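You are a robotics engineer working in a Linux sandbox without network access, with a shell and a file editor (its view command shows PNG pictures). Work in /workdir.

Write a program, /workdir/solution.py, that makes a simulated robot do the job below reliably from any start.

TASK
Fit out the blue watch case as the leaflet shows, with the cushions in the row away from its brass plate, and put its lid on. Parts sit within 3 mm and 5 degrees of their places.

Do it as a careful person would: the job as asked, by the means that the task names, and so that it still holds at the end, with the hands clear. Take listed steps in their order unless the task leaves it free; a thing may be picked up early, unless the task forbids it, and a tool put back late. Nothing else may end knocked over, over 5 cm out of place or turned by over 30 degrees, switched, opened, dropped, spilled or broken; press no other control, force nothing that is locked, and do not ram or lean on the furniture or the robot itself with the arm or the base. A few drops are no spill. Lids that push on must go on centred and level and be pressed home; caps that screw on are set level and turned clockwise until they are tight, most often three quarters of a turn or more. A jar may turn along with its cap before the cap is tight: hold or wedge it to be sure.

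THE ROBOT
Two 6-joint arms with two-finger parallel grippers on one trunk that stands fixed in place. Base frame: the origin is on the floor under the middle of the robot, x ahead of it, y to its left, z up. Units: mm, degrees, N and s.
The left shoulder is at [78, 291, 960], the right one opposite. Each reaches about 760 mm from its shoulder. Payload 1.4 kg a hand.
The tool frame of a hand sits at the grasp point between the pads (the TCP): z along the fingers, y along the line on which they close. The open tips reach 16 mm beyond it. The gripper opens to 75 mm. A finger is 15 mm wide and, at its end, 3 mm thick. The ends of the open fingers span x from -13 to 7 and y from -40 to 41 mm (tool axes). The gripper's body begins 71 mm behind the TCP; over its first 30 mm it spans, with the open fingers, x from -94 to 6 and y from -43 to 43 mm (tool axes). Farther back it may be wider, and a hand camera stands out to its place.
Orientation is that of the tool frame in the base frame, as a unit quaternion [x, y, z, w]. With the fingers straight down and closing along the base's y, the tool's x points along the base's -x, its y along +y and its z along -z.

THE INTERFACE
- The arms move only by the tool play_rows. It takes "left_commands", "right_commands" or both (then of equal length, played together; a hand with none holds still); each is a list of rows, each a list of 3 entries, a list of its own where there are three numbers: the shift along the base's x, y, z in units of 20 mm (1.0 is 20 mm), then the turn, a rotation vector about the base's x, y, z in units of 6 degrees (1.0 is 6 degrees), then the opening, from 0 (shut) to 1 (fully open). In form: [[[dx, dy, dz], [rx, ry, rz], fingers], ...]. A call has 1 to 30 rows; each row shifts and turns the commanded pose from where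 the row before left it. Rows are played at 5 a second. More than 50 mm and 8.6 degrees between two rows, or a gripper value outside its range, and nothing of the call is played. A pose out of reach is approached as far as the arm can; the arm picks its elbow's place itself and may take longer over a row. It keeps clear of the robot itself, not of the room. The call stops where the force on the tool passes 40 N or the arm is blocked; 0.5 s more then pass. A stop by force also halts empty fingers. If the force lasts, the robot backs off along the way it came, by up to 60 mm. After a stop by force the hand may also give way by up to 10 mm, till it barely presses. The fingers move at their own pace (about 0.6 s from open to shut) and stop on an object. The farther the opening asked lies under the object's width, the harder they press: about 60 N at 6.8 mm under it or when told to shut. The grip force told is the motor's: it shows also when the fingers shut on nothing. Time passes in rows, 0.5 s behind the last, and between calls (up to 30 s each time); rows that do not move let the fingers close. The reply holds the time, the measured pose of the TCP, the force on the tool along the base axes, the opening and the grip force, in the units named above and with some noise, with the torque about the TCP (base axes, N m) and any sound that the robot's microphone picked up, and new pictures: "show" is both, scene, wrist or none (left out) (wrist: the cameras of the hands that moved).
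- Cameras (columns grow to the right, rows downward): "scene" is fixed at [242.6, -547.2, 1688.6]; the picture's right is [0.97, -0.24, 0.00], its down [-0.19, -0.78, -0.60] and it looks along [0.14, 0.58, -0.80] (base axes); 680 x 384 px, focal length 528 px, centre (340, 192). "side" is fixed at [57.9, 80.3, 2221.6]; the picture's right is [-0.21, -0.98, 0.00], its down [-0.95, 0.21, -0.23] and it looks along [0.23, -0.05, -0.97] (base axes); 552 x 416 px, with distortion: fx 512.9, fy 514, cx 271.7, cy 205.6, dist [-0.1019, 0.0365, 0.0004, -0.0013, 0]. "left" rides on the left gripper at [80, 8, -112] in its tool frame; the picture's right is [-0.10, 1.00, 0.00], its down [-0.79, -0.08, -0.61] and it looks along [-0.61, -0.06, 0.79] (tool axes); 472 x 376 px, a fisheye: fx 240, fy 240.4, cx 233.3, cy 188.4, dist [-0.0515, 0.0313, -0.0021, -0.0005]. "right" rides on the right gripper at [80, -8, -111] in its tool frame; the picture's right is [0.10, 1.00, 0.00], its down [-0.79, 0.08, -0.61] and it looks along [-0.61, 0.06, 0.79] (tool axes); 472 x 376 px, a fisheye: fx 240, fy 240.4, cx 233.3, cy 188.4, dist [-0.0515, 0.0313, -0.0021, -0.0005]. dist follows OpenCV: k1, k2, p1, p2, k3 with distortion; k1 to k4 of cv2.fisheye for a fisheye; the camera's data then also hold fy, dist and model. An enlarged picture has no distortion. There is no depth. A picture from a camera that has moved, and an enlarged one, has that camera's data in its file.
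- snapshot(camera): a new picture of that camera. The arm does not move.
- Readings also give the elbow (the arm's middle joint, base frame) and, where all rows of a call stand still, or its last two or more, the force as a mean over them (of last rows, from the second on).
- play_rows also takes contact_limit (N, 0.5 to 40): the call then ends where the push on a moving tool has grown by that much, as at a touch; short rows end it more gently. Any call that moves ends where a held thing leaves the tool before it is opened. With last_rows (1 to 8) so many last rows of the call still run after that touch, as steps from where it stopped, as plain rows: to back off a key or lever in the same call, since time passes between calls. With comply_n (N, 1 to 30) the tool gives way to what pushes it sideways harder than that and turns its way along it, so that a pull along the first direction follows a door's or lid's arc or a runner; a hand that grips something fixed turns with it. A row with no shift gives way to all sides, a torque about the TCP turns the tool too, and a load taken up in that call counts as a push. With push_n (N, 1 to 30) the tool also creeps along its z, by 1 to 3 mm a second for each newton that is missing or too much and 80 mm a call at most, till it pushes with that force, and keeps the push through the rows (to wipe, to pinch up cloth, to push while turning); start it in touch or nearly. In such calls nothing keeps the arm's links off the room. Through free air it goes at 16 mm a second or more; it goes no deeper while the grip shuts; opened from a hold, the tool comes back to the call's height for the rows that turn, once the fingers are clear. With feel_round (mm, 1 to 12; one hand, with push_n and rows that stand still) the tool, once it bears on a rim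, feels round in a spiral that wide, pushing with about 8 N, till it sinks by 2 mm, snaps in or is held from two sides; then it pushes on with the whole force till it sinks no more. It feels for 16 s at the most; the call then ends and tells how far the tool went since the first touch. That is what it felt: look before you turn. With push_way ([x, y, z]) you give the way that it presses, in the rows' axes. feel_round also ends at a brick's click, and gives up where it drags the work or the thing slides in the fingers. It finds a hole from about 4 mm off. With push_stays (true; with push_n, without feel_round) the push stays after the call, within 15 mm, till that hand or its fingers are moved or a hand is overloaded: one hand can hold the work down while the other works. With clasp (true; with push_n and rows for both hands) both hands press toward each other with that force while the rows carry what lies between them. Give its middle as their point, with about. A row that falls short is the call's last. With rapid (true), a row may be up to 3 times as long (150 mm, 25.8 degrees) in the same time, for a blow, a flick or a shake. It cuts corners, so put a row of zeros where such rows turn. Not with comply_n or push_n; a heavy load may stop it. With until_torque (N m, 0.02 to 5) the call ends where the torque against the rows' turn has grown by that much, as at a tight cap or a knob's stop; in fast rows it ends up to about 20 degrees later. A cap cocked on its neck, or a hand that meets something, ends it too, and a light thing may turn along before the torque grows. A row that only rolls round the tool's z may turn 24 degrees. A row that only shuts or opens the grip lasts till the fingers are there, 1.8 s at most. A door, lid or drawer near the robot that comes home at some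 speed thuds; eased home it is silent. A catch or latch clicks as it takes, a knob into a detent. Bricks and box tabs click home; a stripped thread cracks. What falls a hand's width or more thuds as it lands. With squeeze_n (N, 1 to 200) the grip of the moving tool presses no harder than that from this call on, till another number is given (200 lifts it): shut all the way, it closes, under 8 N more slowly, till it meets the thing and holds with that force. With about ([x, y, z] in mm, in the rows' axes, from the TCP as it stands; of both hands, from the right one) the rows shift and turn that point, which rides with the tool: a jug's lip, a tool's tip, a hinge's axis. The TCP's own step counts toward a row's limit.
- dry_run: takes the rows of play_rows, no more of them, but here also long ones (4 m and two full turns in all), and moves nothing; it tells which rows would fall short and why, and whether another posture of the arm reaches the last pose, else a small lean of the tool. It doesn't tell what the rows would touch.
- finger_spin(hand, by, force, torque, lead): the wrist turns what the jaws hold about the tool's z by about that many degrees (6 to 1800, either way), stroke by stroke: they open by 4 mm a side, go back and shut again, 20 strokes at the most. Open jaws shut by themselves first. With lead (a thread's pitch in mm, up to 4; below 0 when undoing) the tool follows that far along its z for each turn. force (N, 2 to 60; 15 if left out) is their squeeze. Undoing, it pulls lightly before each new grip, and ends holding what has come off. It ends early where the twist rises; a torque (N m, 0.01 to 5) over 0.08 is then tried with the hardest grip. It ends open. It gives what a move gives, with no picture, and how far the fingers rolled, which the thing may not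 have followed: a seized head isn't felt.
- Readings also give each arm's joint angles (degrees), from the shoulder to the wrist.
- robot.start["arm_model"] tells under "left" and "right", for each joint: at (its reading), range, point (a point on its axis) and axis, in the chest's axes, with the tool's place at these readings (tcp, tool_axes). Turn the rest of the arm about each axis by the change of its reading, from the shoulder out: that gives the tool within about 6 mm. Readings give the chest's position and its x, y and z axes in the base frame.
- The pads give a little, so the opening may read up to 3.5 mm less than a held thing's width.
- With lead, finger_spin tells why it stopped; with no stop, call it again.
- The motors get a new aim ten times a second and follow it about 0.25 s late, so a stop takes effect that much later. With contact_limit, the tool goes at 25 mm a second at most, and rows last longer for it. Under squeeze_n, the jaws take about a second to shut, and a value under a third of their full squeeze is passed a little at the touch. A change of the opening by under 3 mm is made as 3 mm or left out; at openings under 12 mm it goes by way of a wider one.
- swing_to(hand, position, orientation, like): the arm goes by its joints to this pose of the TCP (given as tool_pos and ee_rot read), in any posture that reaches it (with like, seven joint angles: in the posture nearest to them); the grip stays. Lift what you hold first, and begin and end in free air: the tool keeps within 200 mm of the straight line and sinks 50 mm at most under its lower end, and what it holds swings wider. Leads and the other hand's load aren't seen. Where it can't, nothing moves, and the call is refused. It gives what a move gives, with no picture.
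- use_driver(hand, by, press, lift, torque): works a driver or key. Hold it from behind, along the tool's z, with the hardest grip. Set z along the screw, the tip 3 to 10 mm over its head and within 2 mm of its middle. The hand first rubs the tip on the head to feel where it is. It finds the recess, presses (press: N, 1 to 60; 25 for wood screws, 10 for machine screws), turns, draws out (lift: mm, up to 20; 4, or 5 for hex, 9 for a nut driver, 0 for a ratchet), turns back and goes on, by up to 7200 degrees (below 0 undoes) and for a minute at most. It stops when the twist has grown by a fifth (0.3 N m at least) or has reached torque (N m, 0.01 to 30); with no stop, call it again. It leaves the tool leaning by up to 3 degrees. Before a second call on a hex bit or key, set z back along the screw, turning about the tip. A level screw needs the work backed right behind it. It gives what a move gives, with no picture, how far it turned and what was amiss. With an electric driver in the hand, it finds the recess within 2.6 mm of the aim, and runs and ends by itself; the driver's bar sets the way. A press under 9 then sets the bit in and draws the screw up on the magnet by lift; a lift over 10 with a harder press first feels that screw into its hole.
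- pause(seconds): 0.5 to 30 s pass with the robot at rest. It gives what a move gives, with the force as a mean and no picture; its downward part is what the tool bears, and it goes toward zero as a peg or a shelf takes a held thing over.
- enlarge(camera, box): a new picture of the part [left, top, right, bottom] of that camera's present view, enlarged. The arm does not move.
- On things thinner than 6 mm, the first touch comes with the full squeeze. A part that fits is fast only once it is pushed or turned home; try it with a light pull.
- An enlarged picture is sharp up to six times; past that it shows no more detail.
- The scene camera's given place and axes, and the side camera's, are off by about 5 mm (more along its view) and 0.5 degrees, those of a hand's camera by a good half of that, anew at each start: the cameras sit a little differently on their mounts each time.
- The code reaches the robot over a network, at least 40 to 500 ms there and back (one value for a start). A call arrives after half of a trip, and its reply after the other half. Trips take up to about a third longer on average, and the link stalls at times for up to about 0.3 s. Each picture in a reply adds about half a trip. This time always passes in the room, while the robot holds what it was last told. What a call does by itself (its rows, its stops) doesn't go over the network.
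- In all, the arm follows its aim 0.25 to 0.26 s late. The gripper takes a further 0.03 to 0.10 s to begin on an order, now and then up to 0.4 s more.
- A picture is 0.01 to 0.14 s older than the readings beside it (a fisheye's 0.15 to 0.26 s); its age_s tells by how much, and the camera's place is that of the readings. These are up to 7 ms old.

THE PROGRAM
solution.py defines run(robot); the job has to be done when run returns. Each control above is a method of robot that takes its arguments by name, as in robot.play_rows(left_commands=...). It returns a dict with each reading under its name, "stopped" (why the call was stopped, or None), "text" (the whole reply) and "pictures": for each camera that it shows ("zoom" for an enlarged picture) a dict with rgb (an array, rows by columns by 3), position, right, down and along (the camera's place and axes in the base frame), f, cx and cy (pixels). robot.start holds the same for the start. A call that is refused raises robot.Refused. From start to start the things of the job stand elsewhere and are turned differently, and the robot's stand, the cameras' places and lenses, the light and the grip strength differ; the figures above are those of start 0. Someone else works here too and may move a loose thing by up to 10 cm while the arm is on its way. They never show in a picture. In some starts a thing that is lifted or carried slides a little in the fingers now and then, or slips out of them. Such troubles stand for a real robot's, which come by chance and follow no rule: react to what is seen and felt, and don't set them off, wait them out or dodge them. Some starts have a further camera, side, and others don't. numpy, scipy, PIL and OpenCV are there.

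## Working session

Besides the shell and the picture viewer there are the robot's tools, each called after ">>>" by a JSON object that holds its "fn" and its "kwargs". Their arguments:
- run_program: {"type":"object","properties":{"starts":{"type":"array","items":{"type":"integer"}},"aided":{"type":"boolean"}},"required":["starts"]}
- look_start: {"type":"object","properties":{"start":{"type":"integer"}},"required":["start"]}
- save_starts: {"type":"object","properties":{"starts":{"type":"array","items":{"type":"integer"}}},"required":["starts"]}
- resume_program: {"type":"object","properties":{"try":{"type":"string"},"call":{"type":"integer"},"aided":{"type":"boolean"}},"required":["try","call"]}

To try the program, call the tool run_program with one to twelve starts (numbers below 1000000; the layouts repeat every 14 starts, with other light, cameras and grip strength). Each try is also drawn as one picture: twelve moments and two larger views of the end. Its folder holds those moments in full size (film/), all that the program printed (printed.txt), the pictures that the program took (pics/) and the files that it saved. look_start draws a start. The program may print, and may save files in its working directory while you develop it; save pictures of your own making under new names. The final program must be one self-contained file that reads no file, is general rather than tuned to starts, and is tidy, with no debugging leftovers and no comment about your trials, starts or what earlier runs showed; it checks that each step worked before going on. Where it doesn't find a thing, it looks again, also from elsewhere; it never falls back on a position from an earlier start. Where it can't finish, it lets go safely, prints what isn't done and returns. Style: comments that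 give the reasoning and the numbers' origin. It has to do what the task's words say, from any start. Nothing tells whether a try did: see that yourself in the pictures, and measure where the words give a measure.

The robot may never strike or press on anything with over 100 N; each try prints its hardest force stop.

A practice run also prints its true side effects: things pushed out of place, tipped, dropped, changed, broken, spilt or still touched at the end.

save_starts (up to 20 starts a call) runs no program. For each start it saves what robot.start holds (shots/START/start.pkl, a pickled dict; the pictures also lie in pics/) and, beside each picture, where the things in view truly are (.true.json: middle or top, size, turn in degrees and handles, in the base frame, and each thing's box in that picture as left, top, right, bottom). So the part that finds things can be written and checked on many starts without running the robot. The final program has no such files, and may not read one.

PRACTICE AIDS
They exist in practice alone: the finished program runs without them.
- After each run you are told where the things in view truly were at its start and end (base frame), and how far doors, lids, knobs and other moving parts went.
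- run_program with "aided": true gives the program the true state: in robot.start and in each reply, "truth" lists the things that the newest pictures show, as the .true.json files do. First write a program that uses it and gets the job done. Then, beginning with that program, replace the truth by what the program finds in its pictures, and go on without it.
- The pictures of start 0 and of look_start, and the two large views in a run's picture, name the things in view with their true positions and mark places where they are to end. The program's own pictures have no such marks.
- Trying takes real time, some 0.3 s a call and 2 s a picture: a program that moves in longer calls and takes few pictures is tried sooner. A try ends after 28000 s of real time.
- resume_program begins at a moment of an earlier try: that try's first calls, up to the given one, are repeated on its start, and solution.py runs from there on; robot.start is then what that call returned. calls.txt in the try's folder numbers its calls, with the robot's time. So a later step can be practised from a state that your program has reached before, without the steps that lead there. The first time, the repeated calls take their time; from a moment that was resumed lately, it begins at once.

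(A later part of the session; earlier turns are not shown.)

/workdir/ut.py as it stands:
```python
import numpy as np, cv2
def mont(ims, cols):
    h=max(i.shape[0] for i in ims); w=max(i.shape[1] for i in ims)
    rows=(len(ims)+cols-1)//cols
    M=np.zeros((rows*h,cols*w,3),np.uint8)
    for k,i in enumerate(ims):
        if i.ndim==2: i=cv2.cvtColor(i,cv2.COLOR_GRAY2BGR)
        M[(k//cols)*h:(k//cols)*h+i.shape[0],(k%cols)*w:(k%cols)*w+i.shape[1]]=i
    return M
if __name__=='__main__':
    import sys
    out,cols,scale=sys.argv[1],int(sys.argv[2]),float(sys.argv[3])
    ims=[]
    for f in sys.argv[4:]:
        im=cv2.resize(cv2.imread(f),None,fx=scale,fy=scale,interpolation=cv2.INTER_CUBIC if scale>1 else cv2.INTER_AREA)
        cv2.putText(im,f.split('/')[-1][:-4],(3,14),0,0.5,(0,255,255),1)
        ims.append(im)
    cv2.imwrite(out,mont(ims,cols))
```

View /workdir/v428a.png

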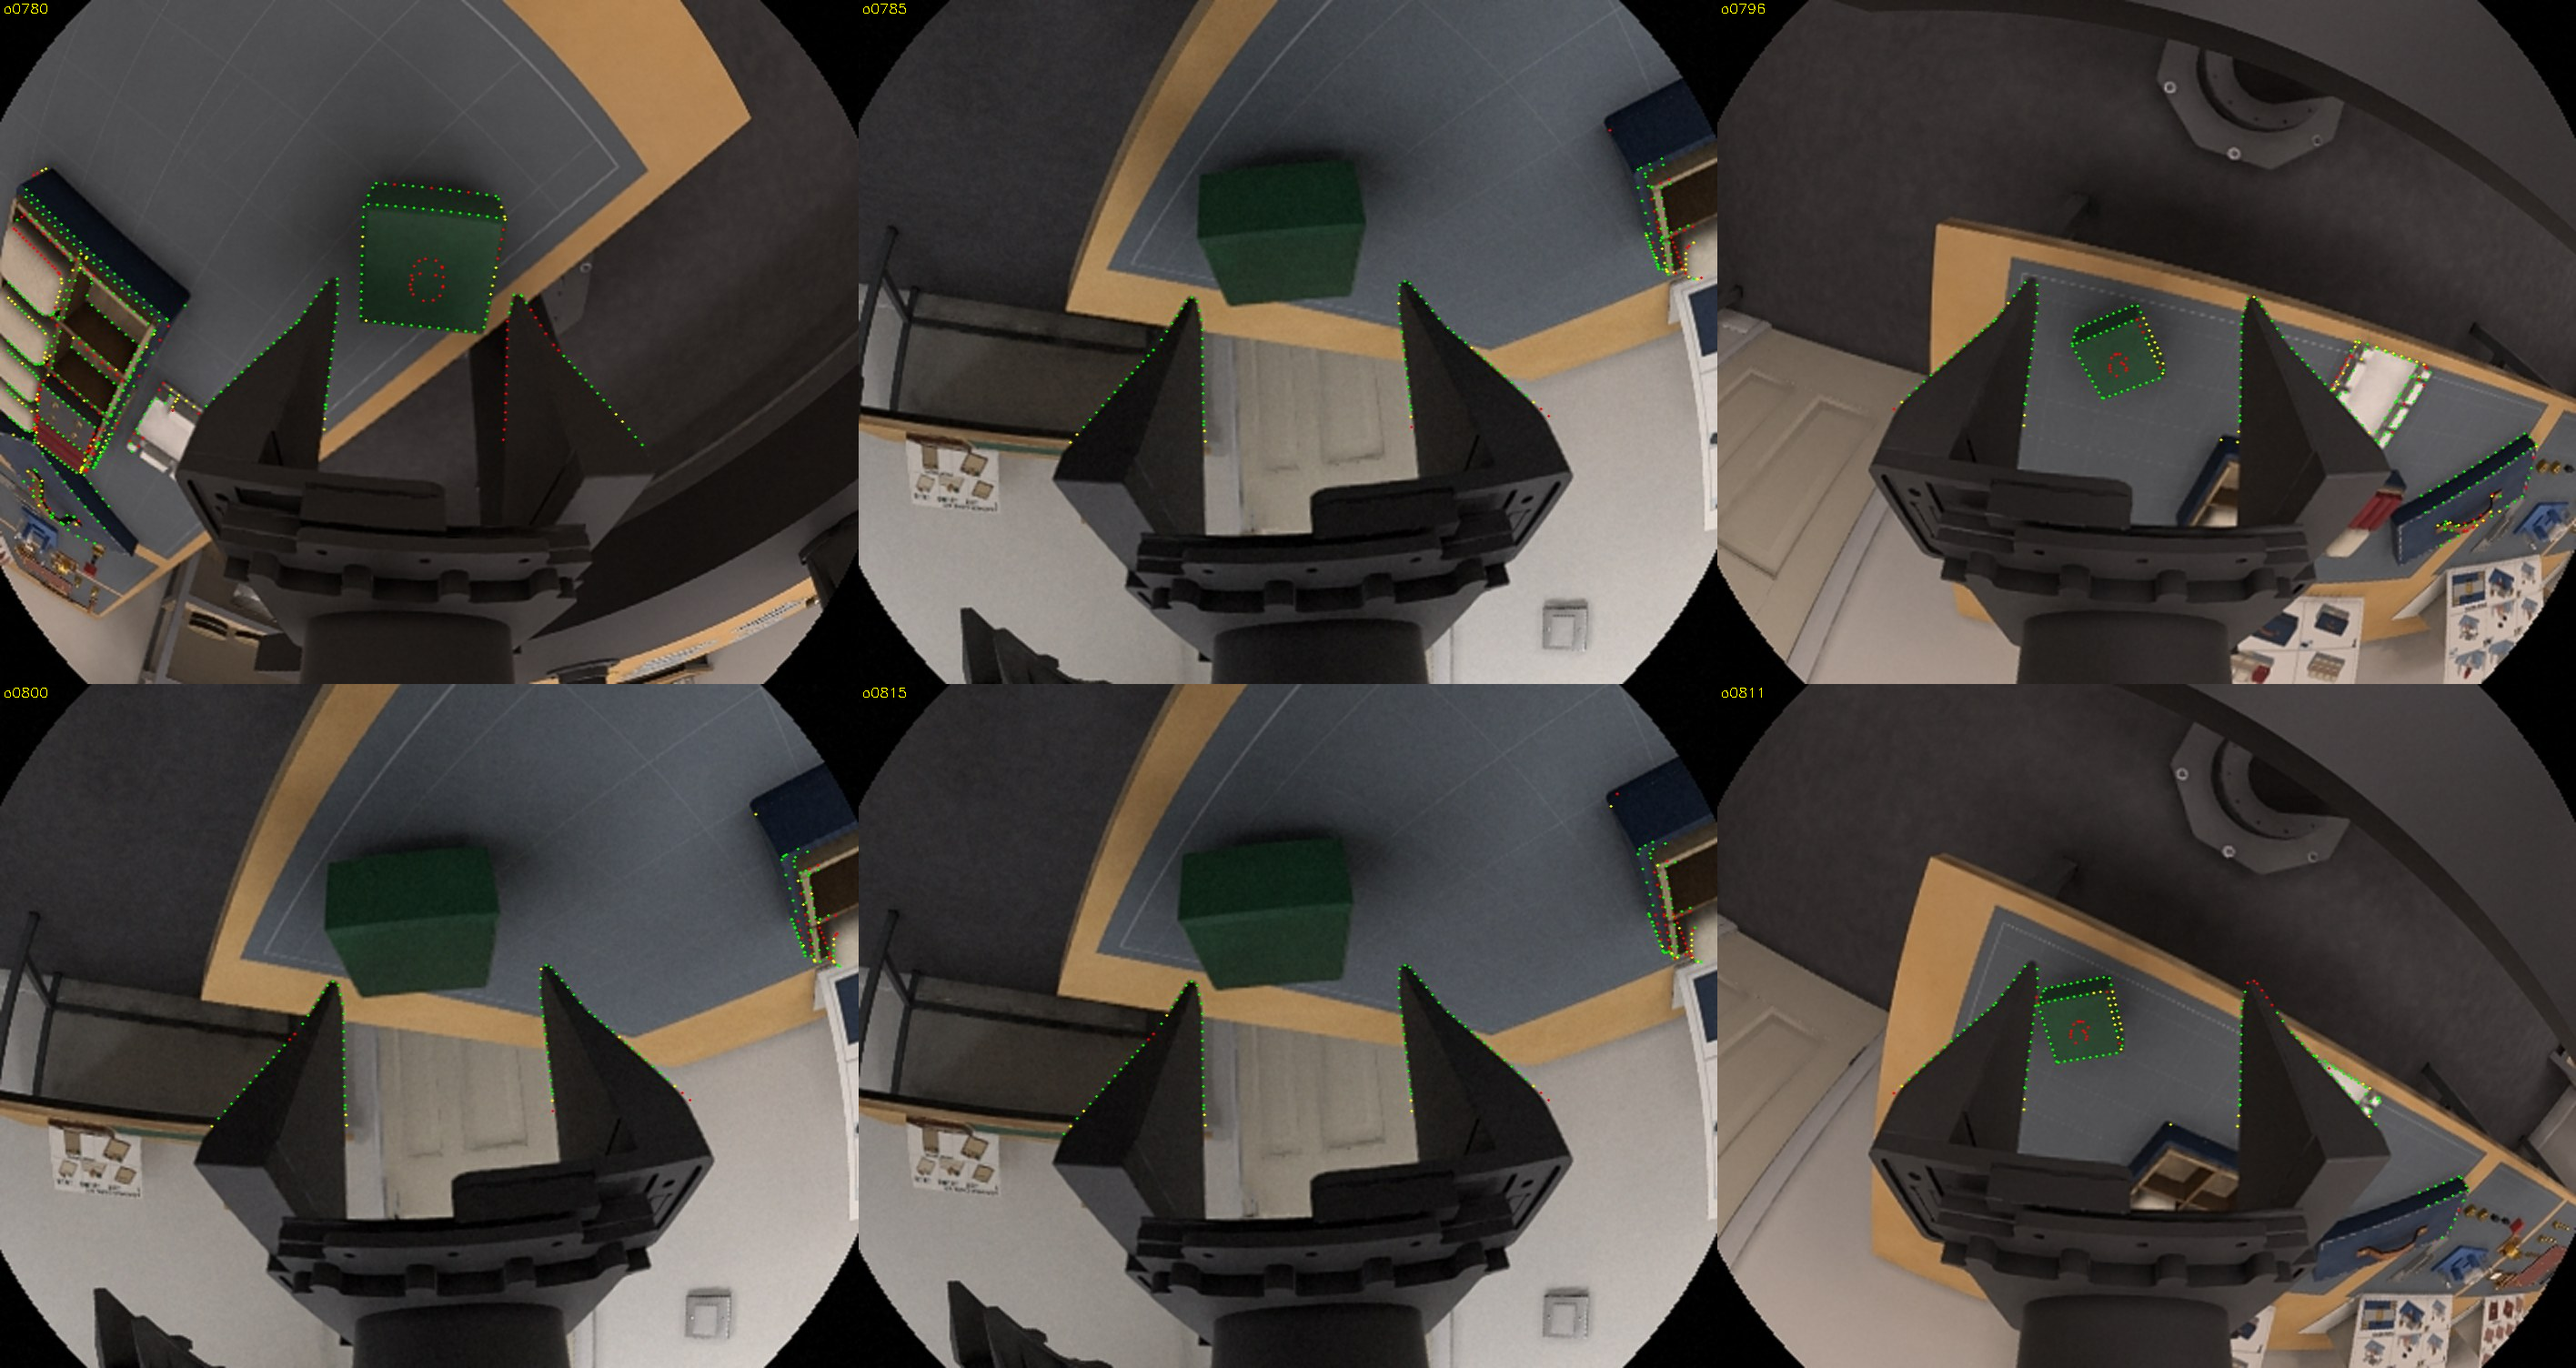

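```bash
cd /workdir; ls runs/039_start428 | grep "^o0[01]" | tr '\n' ' '; python3 ut.py v428b.png 4 1 runs/039_start428/o0085.jpg runs/039_start428/o0133.jpg runs/039_start428/o0136.jpg runs/039_start428/o0139.jpg runs/039_start428/o0144.jpg runs/039_start428/o0147.jpg runs/039_start428/o0152.jpg runs/039_start428/o0177.jpg; cat src/fall.py
```

```text
o0004.jpg o0007.jpg o0011.jpg o0014.jpg o0017.jpg o0020.jpg o0024.jpg o0029.jpg o0034.jpg o0038.jpg o0043.jpg o0047.jpg o0050.jpg o0063.jpg o0081.jpg o0085.jpg o0090.jpg o0094.jpg o0097.jpg o0109.jpg o0128.jpg o0133.jpg o0136.jpg o0139.jpg o0147.jpg o0152.jpg o0156.jpg o0160.jpg o0165.jpg o0171.jpg o0177.jpg o0181.jpg o0184.jpg o0188.jpg o0193.jpg o0197.jpg from find import *
# ------------------------------------------------------------------------------------------------
# Finding a thing that has fallen. It may lie anyhow, on the table or on the other things, and
# one picture leaves open how; so several are searched together.
# ------------------------------------------------------------------------------------------------


def laid_down(shape, T):
    """The nearest pose in which a shape lies on the table with one of its six sides."""
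    k = abs(T[2, :3]).argmax()
    axis = np.cross(T[:3, k] * np.sign(T[2, k]), UP)
    T = nudged(T, np.r_[0, 0, 0, unit(axis) * np.degrees(np.arcsin(norm(axis)))])
    return raised(T, TABLE_Z - apply(T, shape.points)[:, 2].min())


def lies_flat(shape, T, within=2.5):
    return norm(twist_to(T, laid_down(shape, T))) < within


def leeway(shape, T, shift, turn):
    """Spreads for a loose thing: along the table if it lies flat on that, else in all ways."""
    return level(shift, turn) if lies_flat(shape, T) else np.repeat([shift, turn], 3)


def overturns(shape, axis=(1, 0, 0)):
    """No turn, and one, two and three quarter turns about a shape's middle."""
    return pose(np.tile(shape.centre, (4, 1)), rot(np.outer([0, 90, 180, 270], axis))) @ pose(-shape.centre)


def overturn(world, colours, thing):
    """Which way up a fallen thing lies shows only faintly, in its edges and its shading. So each picture votes."""
    before, scores = world.save(), []
    for turn in overturns(thing.shape)[::2]:
        world.restore(before)
        thing.local = thing.local @ turn
        world.loosen(thing, leeway(thing.shape, thing.T, 1, 2))
        world.fit(colours.picture, [thing])
        share, count = world.match(colours.picture, [thing])
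        scores.append(share - colours.unexplained(world, thing) if count > 15 else np.nan)
    lead = thing.lead + np.nan_to_num(scores[0] - scores[1])
    dbg('overturn', thing.kind, thing.lead, lead)
    if lead >= 0:
        world.restore(before)
    thing.lead = abs(lead)


class Clue:
    """What one picture says of a missing thing: where its colours show and nothing else explains them."""

    def __init__(self, world, colours, shape, table):
        self.picture = picture = colours.picture
        self.eye = picture.camera[:3, 3]
        rays = picture.rays(np.stack(np.meshgrid(*map(np.arange, picture.size)), 2).reshape(-1, 2))
        depth, _, paint, _ = cast(self.eye, rays, world.bodies(picture.hand))
        self.behind = (self.eye + rays * depth[:, None]).reshape(picture.rgb.shape)
        self.depth, paint = depth.reshape(colours.free.shape), paint.reshape(colours.free.shape)
        explained = np.max([maximum_filter(paint == p, 5) * colours.likeness(p) for p in np.unique(paint)]
                           + [(paint == 0) * colours.likeness(PAINTS.index('wood'))], 0)
        # The dark floor looks like the pad, so only what shows against the table speaks for the thing.
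        on_table = (self.behind[..., :2] @ table[:, :2].T + table[:, 2]).max(2) < 0
        self.gain = np.zeros((len(PAINTS),) + paint.shape, np.float32)
        for p in {solid.paint for solid in shape.solids}:
            like = colours.likeness(p)
            self.gain[p] = np.minimum(like - np.maximum(explained, 0.6 - like), on_table) * colours.free

    def cover(self, X, normals, paints):
        """For sets of surface points: about 1 where they hide as many such pixels as the thing does on average."""
        uv, inside = self.picture.pixels(X)
        u, v = np.moveaxis(np.rint(uv).astype(int) * inside[..., None], 2, 0)
        nearer = (self.eye[2] - TABLE_Z) / (self.eye[2] - X[..., 2])
        area = 4 * np.maximum(dot(normals, unit(self.eye - X)), 0) * nearer ** 2
        return np.mean(area * inside * (norm(X - self.eye) < self.depth[v, u] + 2) * self.gain[paints, v, u], 1)

    def spots(self, paint, near):
        """The points behind the plainest patches of that paint, each with its weight."""
        gain = np.maximum(self.gain[paint], 0) * np.exp(-0.5 * (norm(self.behind - near) / 200) ** 2)
        gain = cv2.GaussianBlur(gain, (0, 0), 8)
        peaks = np.argwhere((gain == maximum_filter(gain, 41)) & (gain > 0.02))
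        return [(gain[v, u], self.behind[v, u], self.eye) for v, u in peaks]


class Search:
    """Tries many poses. A good one rests on something, and agrees with the clues of all the pictures."""

    def __init__(self, world, shots, thing):
        self.world, self.thing, self.shots = world, thing, shots
        bare = cv2.blur(np.max([colours.ground for colours in shots], 0), (5, 5)) > 0.9
        table = ConvexHull(np.vstack([PLAN[bare]] + [apply(t.T, t.shape.points)[:, :2] for t in world.known()]))
        self.clues = [Clue(world, colours, thing.shape, table.equations) for colours in shots]
        self.points, self.normals, self.paints = thing.shape.skin(250, world.rng)
        down = unit(np.dstack([PLAN, np.full(PLAN.shape[:2], -1e5)])).reshape(-1, 3)
        self.ground = (1e5 + cast(1e5 * UP, down, world.known())[0] * down[:, 2]).reshape(PLAN.shape[:2])

    def ground_under(self, X):
        cells = np.clip(np.rint((X[..., :2] - PLAN[0, 0]) / CELL).astype(int), 0, np.array(self.ground.shape) - 1)
        return self.ground[cells[..., 0], cells[..., 1]]

    def merit(self, poses):
        X, normals = apply(poses, self.points), self.normals @ np.swapaxes(poses[:, :3, :3], 1, 2)
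        above = X[..., 2] - self.ground_under(X)
        floating, sunk = np.maximum(above.min(1) - 3, 0), np.clip(-above - 1, 0, 8).mean(1)
        return np.mean([clue.cover(X, normals, self.paints) for clue in self.clues], 0) - floating / 50 - sunk / 5

    def spots(self):
        """The three likeliest places, each with the eye that it was seen from."""
        spots, kept = [s for clue in self.clues for s in clue.spots(self.paints[0], self.thing.last_seen[:3, 3])], []
        for _, spot, eye in sorted(spots, key=lambda each: -each[0]):
            if all(norm(spot - other) > 50 for other, _ in kept):
                kept.append((spot, eye))
        return kept[:3]

    def poses(self, spot, eye):
        """The best poses before a spot: many are drawn, and the best of them climb by ever smaller steps."""
        rng, shape = self.world.rng, self.thing.shape
        middles = spot + np.outer(rng.uniform(0, 70, 3000), unit(eye - spot))
        middles += rng.normal(0, norm(shape.high - shape.low) / 8, (3000, 3)) * [1, 1, 0]
        tilts = rng.normal(size=(3000, 3)) * [1, 1, 0] * rng.choice([10, 30, 90], (3000, 1))
        poses = pose(middles, rot(tilts) @ rot(np.outer(rng.uniform(0, 360, 3000), UP)))
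        from_middle = pose(-shape.centre)
        poses = poses[np.argsort(-self.merit(poses @ from_middle))[:28]]
        for step in np.geomspace(1, 0.15, 12):
            twists = rng.normal(size=(len(poses), 40, 6)) * rng.uniform(0, step, (len(poses), 40, 6))
            twists[:, 0] = 0
            trials = nudged(poses[:, None], twists * np.repeat([9, 35], 3))
            merits = self.merit(trials.reshape(-1, 4, 4) @ from_middle).reshape(trials.shape[:2])
            best = np.argsort(-merits.max(1))[:-2]
            poses = trials[best, merits[best].argmax(1)]
        return poses[self.merit(poses @ from_middle) > 0.1] @ from_middle

    def fitted(self, T):
        """That pose fitted to the edges, with the share of them that fit, if at least two pictures show it."""
        world, thing, before = self.world, self.thing, self.world.save()
        for spread in (3, 2, 1.5):
            # With only the table under it, a thing that is nearly flat lies flat.
            if lies_flat(thing.shape, T, 12) and np.mean(self.ground_under(apply(T, self.points)) > TABLE_Z + 2) < 0.1:
                T = laid_down(thing.shape, T)
            world.set(thing, T, None, leeway(thing.shape, T, spread, 2 * spread))
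            pictures = [colours.picture for colours in self.shots if colours.shown([thing]) > 0.4]
            for picture in pictures:
                world.fit(picture, [thing])
                world.loosen(thing, leeway(thing.shape, T, 0.5, 0.5))       # each picture's own error
            T = thing.T
        matches = np.array([world.match(picture, [thing]) for picture in pictures]).reshape(-1, 2)
        world.restore(before)
        return T, np.average(matches[:, 0], weights=matches[:, 1]) if (matches[:, 1] > 12).sum() > 1 else 0.0

    def worth(self, fit):
        """Edges count most, then colours. In doubt, a thing is upright, and flat on the table."""
        T, share = fit
        return share + self.merit(T[None])[0] / 2 + 0.03 * T[2, 2] + 0.08 * lies_flat(self.thing.shape, T)


def find_fallen(world, shots, thing):
    """Enter a lost thing at the pose that fits these pictures best, if any fits."""
    before, shape, starts = world.save(), thing.shape, []
    if thing.local is not None:
        starts.append(thing.T)
        world.forget(thing)
    search = Search(world, shots, thing)
    starts += [T @ turn for spot in search.spots() for T in search.poses(*spot) for turn in overturns(shape)[::2]]
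    fits = [search.fitted(T) for T in starts]
    fits += [search.fitted(laid_down(shape, T)) for T, share in fits if share > FOUND and not lies_flat(shape, T)]
    T, share = max(fits, key=search.worth, default=(None, 0))
    dbg('search', thing.kind, len(shots), len(fits), share, *(() if T is None else (apply(T, shape.centre), T[2, :3] * 10)))
    world.restore(before)
    if share > (FOUND + SURE) / 2:
        if thing.kind == 'cushion':     # it looks alike on four of its sides
            T = max(T @ overturns(shape, [0, 1, 0]), key=lambda T: T[2, 2])
        world.set(thing, T, None, leeway(shape, T, 2, 4))
        thing.sightings = 1
        for colours in shots if thing.kind != 'cushion' else ():
            overturn(world, colours, thing)[ WARN:0@0.029] global loadsave.cpp:275 findDecoder imread_('runs/039_start428/o0144.jpg'): can't open/read file: check file path/integrity
Traceback (most recent call last):
  File "/workdir/ut.py", line 15, in <module>
    im=cv2.resize(cv2.imread(f),None,fx=scale,fy=scale,interpolation=cv2.INTER_CUBIC if scale>1 else cv2.INTER_AREA)
cv2.error: OpenCV(4.12.0) /io/opencv/modules/imgproc/src/resize.cpp:4208: error: (-215:Assertion failed) !ssize.empty() in function 'resize'
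```

```bash
cd /workdir; python3 ut.py v426a.png 4 1 runs/039_start426/o0215.jpg runs/039_start426/o0385.jpg runs/039_start426/o0406.jpg runs/039_start426/o0506.jpg runs/039_start426/o0682.jpg runs/039_start426/o0746.jpg runs/039_start426/o0787.jpg runs/039_start426/o0790.jpg
```

```text
(no output)
```

View /workdir/v426a.png

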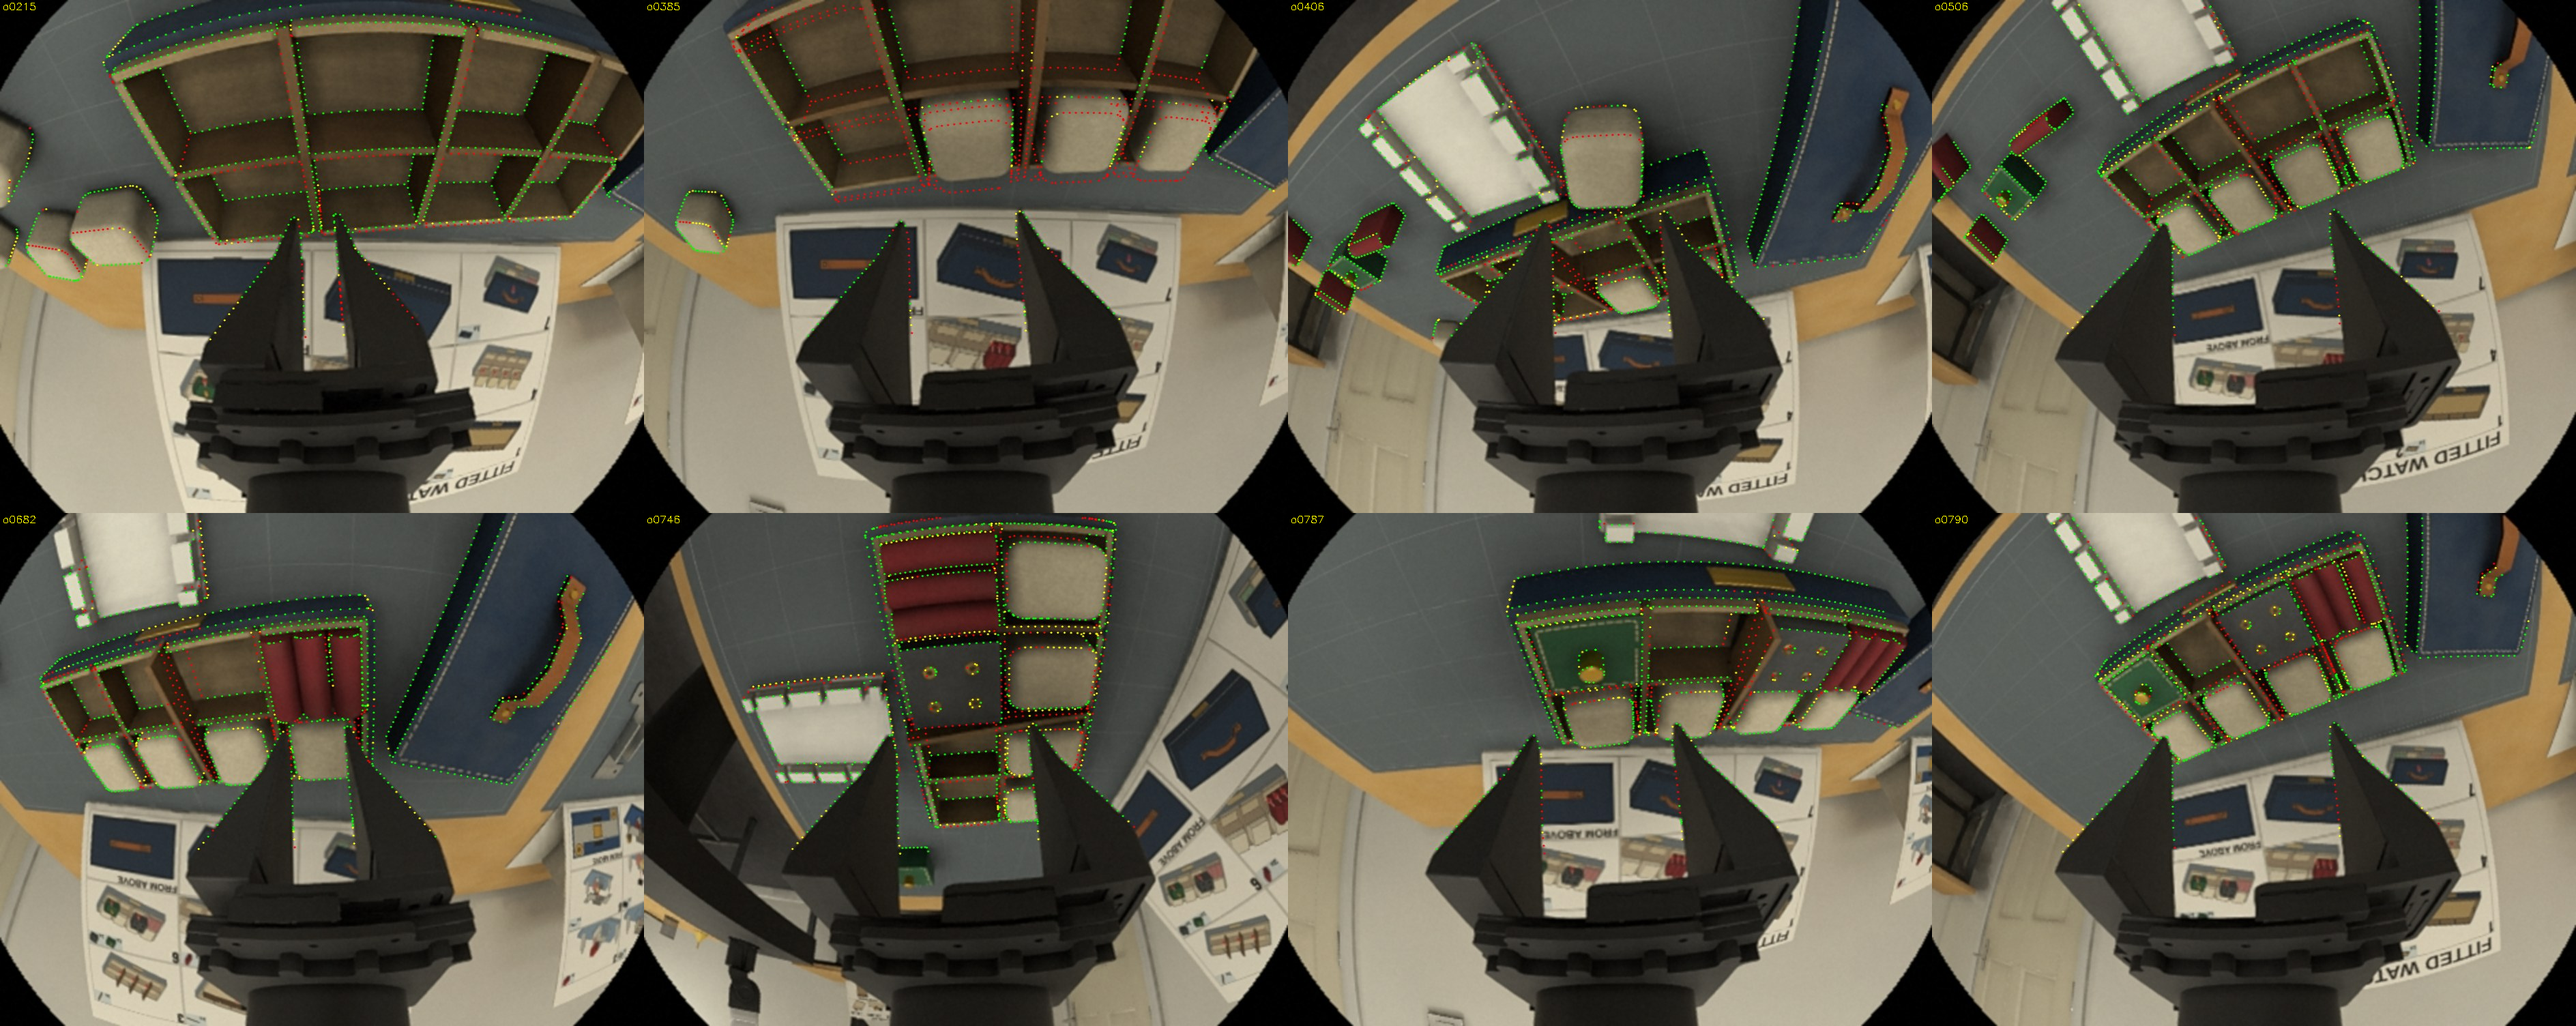

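```bash
cd /workdir; python3 ut.py v428b.png 4 1 runs/039_start428/o0085.jpg runs/039_start428/o0133.jpg runs/039_start428/o0136.jpg runs/039_start428/o0139.jpg runs/039_start428/o0147.jpg runs/039_start428/o0152.jpg runs/039_start428/o0160.jpg runs/039_start428/o0177.jpg;  python3 ut.py v426b.png 3 1 runs/039_start426/o0373.jpg runs/039_start426/o0385.jpg runs/039_start426/o0388.jpg runs/039_start426/o0391.jpg runs/039_start426/o0396.jpg runs/039_start426/o0400.jpg; sed -n 226,247p runs/039_start426/dbg.txt | cut -c1-200; cat src/world.py
```

```text
 371  663.6     step (27.5, -3.0, 1.0) h 28.0 28.0 R 1.0 [0.85, -0.02, 0.01] low [0.4 0.3] high [0.2 0.4]
 371  663.6   dip True 28.01 [0. 0.] -3.0
 373  664.8   held [ 0.1  0.  -0.   0.   0.  -0. ] (0.74, 48.18) gap 40.6
 374  667.2   level True 28.17 [0. 0.] 2.5
 375  669.1     step (24.6, 2.17, 0.0) h 24.3 24.4 R 1.0 [0.82, -0.02, -0.01] low [0.6 0. ] high [0.6 0.1]
 376  670.8     step (21.7, 1.83, 0.0) h 22.1 22.4 R 1.3 [0.89, -0.02, -0.05] low [0.8 1.1] high [0.8 1.1]
 377  672.7     step (18.8, 1.5, 0.0) h 19.0 19.3 R 0.7 [0.61, 0.01, 0.0] low [0.3 1. ] high [0.3 1.1]
 378  674.6     step (15.9, 1.17, 0.0) h 17.2 17.7 R 0.7 [0.49, 0.02, -0.02] low [0.7 1. ] high [0.7 1. ]
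 379  676.5     step (13.0, 0.83, 0.0) h 13.3 13.5 R 0.7 [0.4, -0.02, -0.03] low [0.1 1.6] high [-0.   1.7]
 379  676.5   sink 7.0 0.69 [ 0.1  1.6  7.4  0.1 -0.1  0.2]
 385  683.3 refit TAKEN cushion 43 (0.37, 39.52) (0.72, 37.29) [-0.9 -7.8 -1.9  4.4  1.8  0.7]
 385  683.3   seated cushion [-1.4 -8.1 -2.   4.4  1.6  0.5] 0.37 39.52
 388  687.5   seated cushion [-0.9 -7.3 -2.3  3.9  1.8  0.9] 0.78 42.3
 388  687.5 PRINT The cushion sits badly, and is taken out again.
 388  687.5 checkpoint 
 388  687.5 === MOVE cushion left lean 20 seat None cost 7.02 from [558.  112.8 744.3] to [408.1 201.9 740. ] wall 1811
 391  694.4 refit TAKEN case 40 (0.36, 702.97) (0.75, 633.03) [-9.5 -0.8  0.   0.  -0.   0.1]
 393  698.5 grip error [-1.4  0.5  1.6  0.2  0.1  0. ] [-0.7 -0.   0. ]
 396  701.4 gap 39.0 44.0 in hand [-3.8  0.6  0.6 -0.9 -2.6  0.8]
 400  708.0   held [-0.1 -0.  -0.1 -0.   0.  -0. ] (0.21, 41.55) gap 39.0
 402  712.7 put down at [ 1.5 -1.   0.7  0.2  0.5 -0.7]
 406  716.9 checkpoint 
from vis import *
from kin import *
# ------------------------------------------------------------------------------------------------
# The world: one Kalman filter holds where every thing is and how each hand's readings err
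# ------------------------------------------------------------------------------------------------


class Node:
    """Something with a pose on its parent. Its unknowns are a twist along the parent's axes."""

    def __init__(self, kind, local=None, parent=None, unknowns=6):
        self.kind, self.shape = kind, SHAPES.get(kind)
        self.local, self.parent = local, parent
        self.unknowns, self.slot = unknowns, slice(0, 0)
        self.sightings, self.last_seen = 0, None
        self.lead = 0.0     # by how much the pictures favour this way up over the other

    @property
    def T(self):
        return self.local if self.parent is None else self.parent.T @ self.local

    @property
    def fallen(self):
        """Loose, and not upright on the table."""
        return self.parent is None and (self.T[2, 2] < 0.995 or self.T[2, 3] > TABLE_Z + 3)

    def line(self):
        """Itself and everything that it rides on."""
        return [self] + (self.parent.line() if self.parent else [])

    def basis(self):
        """The twist along the base's axes that each unknown causes."""
        return np.kron(np.eye(2), self.parent.T[:3, :3]) if self.parent else np.eye(6)

    def correct(self, change):
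        self.local = nudged(self.local, change)


class Hand(Node):
    """Where a hand truly is: its reading plus an error that is learnt from its camera's pictures."""

    # Spreads of the error's parts, from the robot's description: a rest that changes from posture to
    # posture, the six joints' zeros, sag in four joints, the camera's mount, the arm's foot.
    REST = np.array([1.2] * 3 + [0.4] * 3)
    SPREADS = np.r_[REST, 0.5, 1, 1, 2, 2, 2, 1, 1, 2, 2, [3] * 3, [1] * 3, [3] * 3]

    def __init__(self, side, read, camera):
        super().__init__(side, read, unknowns=len(self.SPREADS))
        self.mount, self.error = inv(read) @ camera, np.zeros(self.unknowns)
        self.jaws = Node('jaws', np.eye(4), self)
        self.fingers = [Node(kind, np.eye(4), self.jaws, 0) for kind in ('finger -', 'finger +')]
        self.palm = Node('palm', np.eye(4), self.jaws, 0)
        self.set_reading(read)

    def effects(self, read):
        """For readings: the twist of the tool that each unknown causes."""
        points, axes = (np.stack(np.broadcast_arrays(*each), -2) for each in posture(self.kind, read)[:2])
        joints = np.concatenate([np.cross(axes, read[..., None, :3, 3] - points) * np.pi / 180, axes], -1)
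        load = dot(np.cross(apply(read, np.array([[-44, 0, -110]])) - points, -UP), axes) / 300     # the hand's weight
        mount = np.swapaxes(np.kron(np.eye(2), read[..., :3, :3]), -1, -2)
        shifts = np.broadcast_to(np.eye(6), mount.shape)
        parts = [shifts, joints, (joints * load[..., None])[..., 1:5, :], mount, shifts[..., :3, :]]
        return np.swapaxes(np.concatenate(parts, -2), -1, -2)

    def set_reading(self, read):
        self.read, self.effect = read, self.effects(read)
        self.correct(0)

    def set_gap(self, gap):
        self.gap = gap
        for finger, side in zip(self.fingers, both(1)):
            finger.local = pose([0, side * gap / 2, 0])

    def basis(self):
        return self.effect

    def correct(self, change):
        self.error = self.error + change
        self.local = nudged(self.read, self.effect @ self.error)

    def reading_for(self, jaws, rounds=3):
        """What the arm has to read for its jaws to be at those poses."""
        read = wanted = jaws @ inv(self.jaws.local)
        for _ in range(rounds):
            read = nudged(wanted, -self.effects(read) @ self.error)
        return read

    def spare(self, jaws):
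        """The reach that is left at those poses of the jaws. Only near cases are worked out exactly."""
        spare = posture(self.kind, jaws)[2]
        near = (spare > -20) & (spare < 60)
        if near.any():
            spare[near] = posture(self.kind, self.reading_for(jaws[near], 1))[2]
        return spare


class World:
    def __init__(self, hands, things):
        self.hands, self.things = hands, things
        self.nodes = hands + [hand.jaws for hand in hands] + things
        ends = np.cumsum([node.unknowns for node in self.nodes])
        for node, end in zip(self.nodes, ends):
            node.slot = slice(end - node.unknowns, end)
        self.cover = np.eye(ends[-1]) * 1e-4
        for hand in hands:
            self.loosen(hand, Hand.SPREADS)
            self.loosen(hand.jaws, [3] * 3 + [0.3] * 3)     # the camera sits this far off its given place
        self.rng = np.random.default_rng(0)

    def known(self):
        return [thing for thing in self.things if all(node.local is not None for node in thing.line())]

    def family(self, node):
        """The node and the things that ride on it."""
        return [thing for thing in self.known() if node in thing.line()]

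    def bodies(self, hand):
        return self.known() + hand.fingers + [hand.palm]

    def loosen(self, node, spreads):
        """Make a node less sure: by one spread for each unknown, or along each of some twists."""
        twists = np.diag(spreads) if np.ndim(spreads) == 1 else spreads
        self.cover[node.slot, node.slot] += twists.T @ twists

    def set(self, thing, T, parent, spreads):
        """Put a thing at a pose, on a new parent, and forget what was known of it."""
        thing.parent, thing.local, thing.lead = parent, T if parent is None else inv(parent.T) @ T, 0.1
        self.cover[thing.slot] = self.cover[:, thing.slot] = 0
        self.loosen(thing, np.maximum(spreads, 0.01))

    @staticmethod
    def forget(thing):
        thing.last_seen, thing.parent, thing.local, thing.sightings = thing.T, None, None, 0

    def tie(self, thing, picture):
        """A thing that was placed by a picture shares that hand's error, sliding on the table along its ray."""
        hand, at = picture.hand, thing.T[:3, 3]
        ray, effect = at - picture.camera[:3, 3], hand.basis()
        shift = effect[:3] + np.cross(effect[3:].T, at - hand.T[:3, 3]).T * np.pi / 180
        twist = np.vstack([shift - np.outer(ray / ray[2], shift[2]), np.outer(UP, effect[5])])
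        link = np.eye(len(self.cover))
        link[thing.slot, hand.slot] = twist
        self.cover = link @ self.cover @ link.T

    def moved(self, hand, read):
        """A new reading. The rest of the hand's error is a new one after some 150 mm of travel."""
        way = twist_to(hand.read, read)
        kept = np.exp(-(norm(way[:3]) + 3 * norm(way[3:])) / 150)
        rest = slice(hand.slot.start, hand.slot.start + 6)
        self.cover[rest] *= kept
        self.cover[:, rest] *= kept
        self.cover[rest, rest] += np.diag((1 - kept ** 2) * Hand.REST ** 2)
        hand.error = hand.error * np.r_[[kept] * 6, np.ones(hand.unknowns - 6)]
        hand.set_reading(read)

    def save(self):
        return self.cover.copy(), [dict(vars(node)) for node in self.nodes]

    def restore(self, saved):
        self.cover = saved[0].copy()
        for node, state in zip(self.nodes, saved[1]):
            vars(node).update(state)

    def jacobian(self, lines, bodies):
        """Pixels across each line for every unknown: what carries the body, less what carries the camera."""
        J = np.zeros((len(lines.X), len(self.cover)))
        for node in self.nodes:
            sign = np.array([node in body.line() for body in bodies])[lines.owner] - 1.0 * (node is lines.picture.hand)
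            if sign.any():
                J[:, node.slot] = sign[:, None] * lines.jacobian(node.T) @ node.basis()
        return J

    def fit(self, picture, matched):
        """Bring the edges of these bodies onto the picture; the filter shares out the corrections."""
        bodies, root = self.bodies(picture.hand), np.linalg.cholesky(self.cover)
        total, information, narrowing = np.zeros(len(root)), np.eye(len(root)), 1.0
        for stage in range(4):
            lines = Lines(picture, bodies, matched)
            if len(lines.X) < 8:
                break
            J = self.jacobian(lines, bodies) @ root
            width = narrowing * np.percentile(norm(J), 80)
            if stage < 2 and width > 1.0:
                # Too unsure to take the nearest steps: search the six ways in which it is most unsure.
                lines.scan(min(3 * width, 50))
                ways = np.linalg.eigh(J.T @ J)[1][:, -6:] * narrowing
                step = ways @ lines.search(J @ ways, self.rng)
                narrowing = 0.25
            else:
                lines.scan(4)
                step, information = self.refine(lines, bodies, J, -total)
                narrowing = 0.0
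            total += step
            for node in self.nodes:
                if node.local is not None:
                    node.correct((root @ step)[node.slot])
            if narrowing == 0 and abs(J @ step).max() < 0.7:
                break
        self.cover = root @ np.linalg.solve(information, root.T)

    @staticmethod
    def refine(lines, bodies, J, prior):
        """Robust least squares. A body that mostly misses its steps is not there, and gets no say."""
        step = np.zeros(len(prior))
        trust = np.array([0.2 if body.unknowns == 0 else 1.0 for body in bodies])   # the fingers' shape is rough
        for spread in (2.0, 1.5, 1.2, 1.2):
            place, score = lines.nearest(J @ step, spread)
            weight = score * lines.clean / (1 + ((place - J @ step) / (0.5 * spread)) ** 2)
            held, offered = (np.bincount(lines.owner, w, len(bodies)) for w in (weight, lines.clean))
            # Errors along one body's edges are alike, so more than 80 points tell no more.
            say = trust * np.clip(held / (offered + 1e-9) / 0.3, 0, 1) ** 2 / (1 + held / 80)
            weight *= say[lines.owner] / 0.5 ** 2       # a step is placed to half a pixel
            information = J.T @ (J * weight[:, None]) + np.eye(len(prior))
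            step = np.linalg.solve(information, J.T @ (weight * place) + prior)
        return step, information

    def match(self, picture, matched):
        """The share of these bodies' visible edge points that lie on fitting steps, and their number."""
        lines = Lines(picture, self.bodies(picture.hand), matched)
        if len(lines.X) < 8:
            return 0.0, 0.0
        lines.scan(2)
        place, score = lines.nearest(np.zeros(len(lines.X)), 1.2)
        return np.average((score > 0.25) & (abs(place) < 1.2), weights=lines.clean), lines.clean.sum()
```

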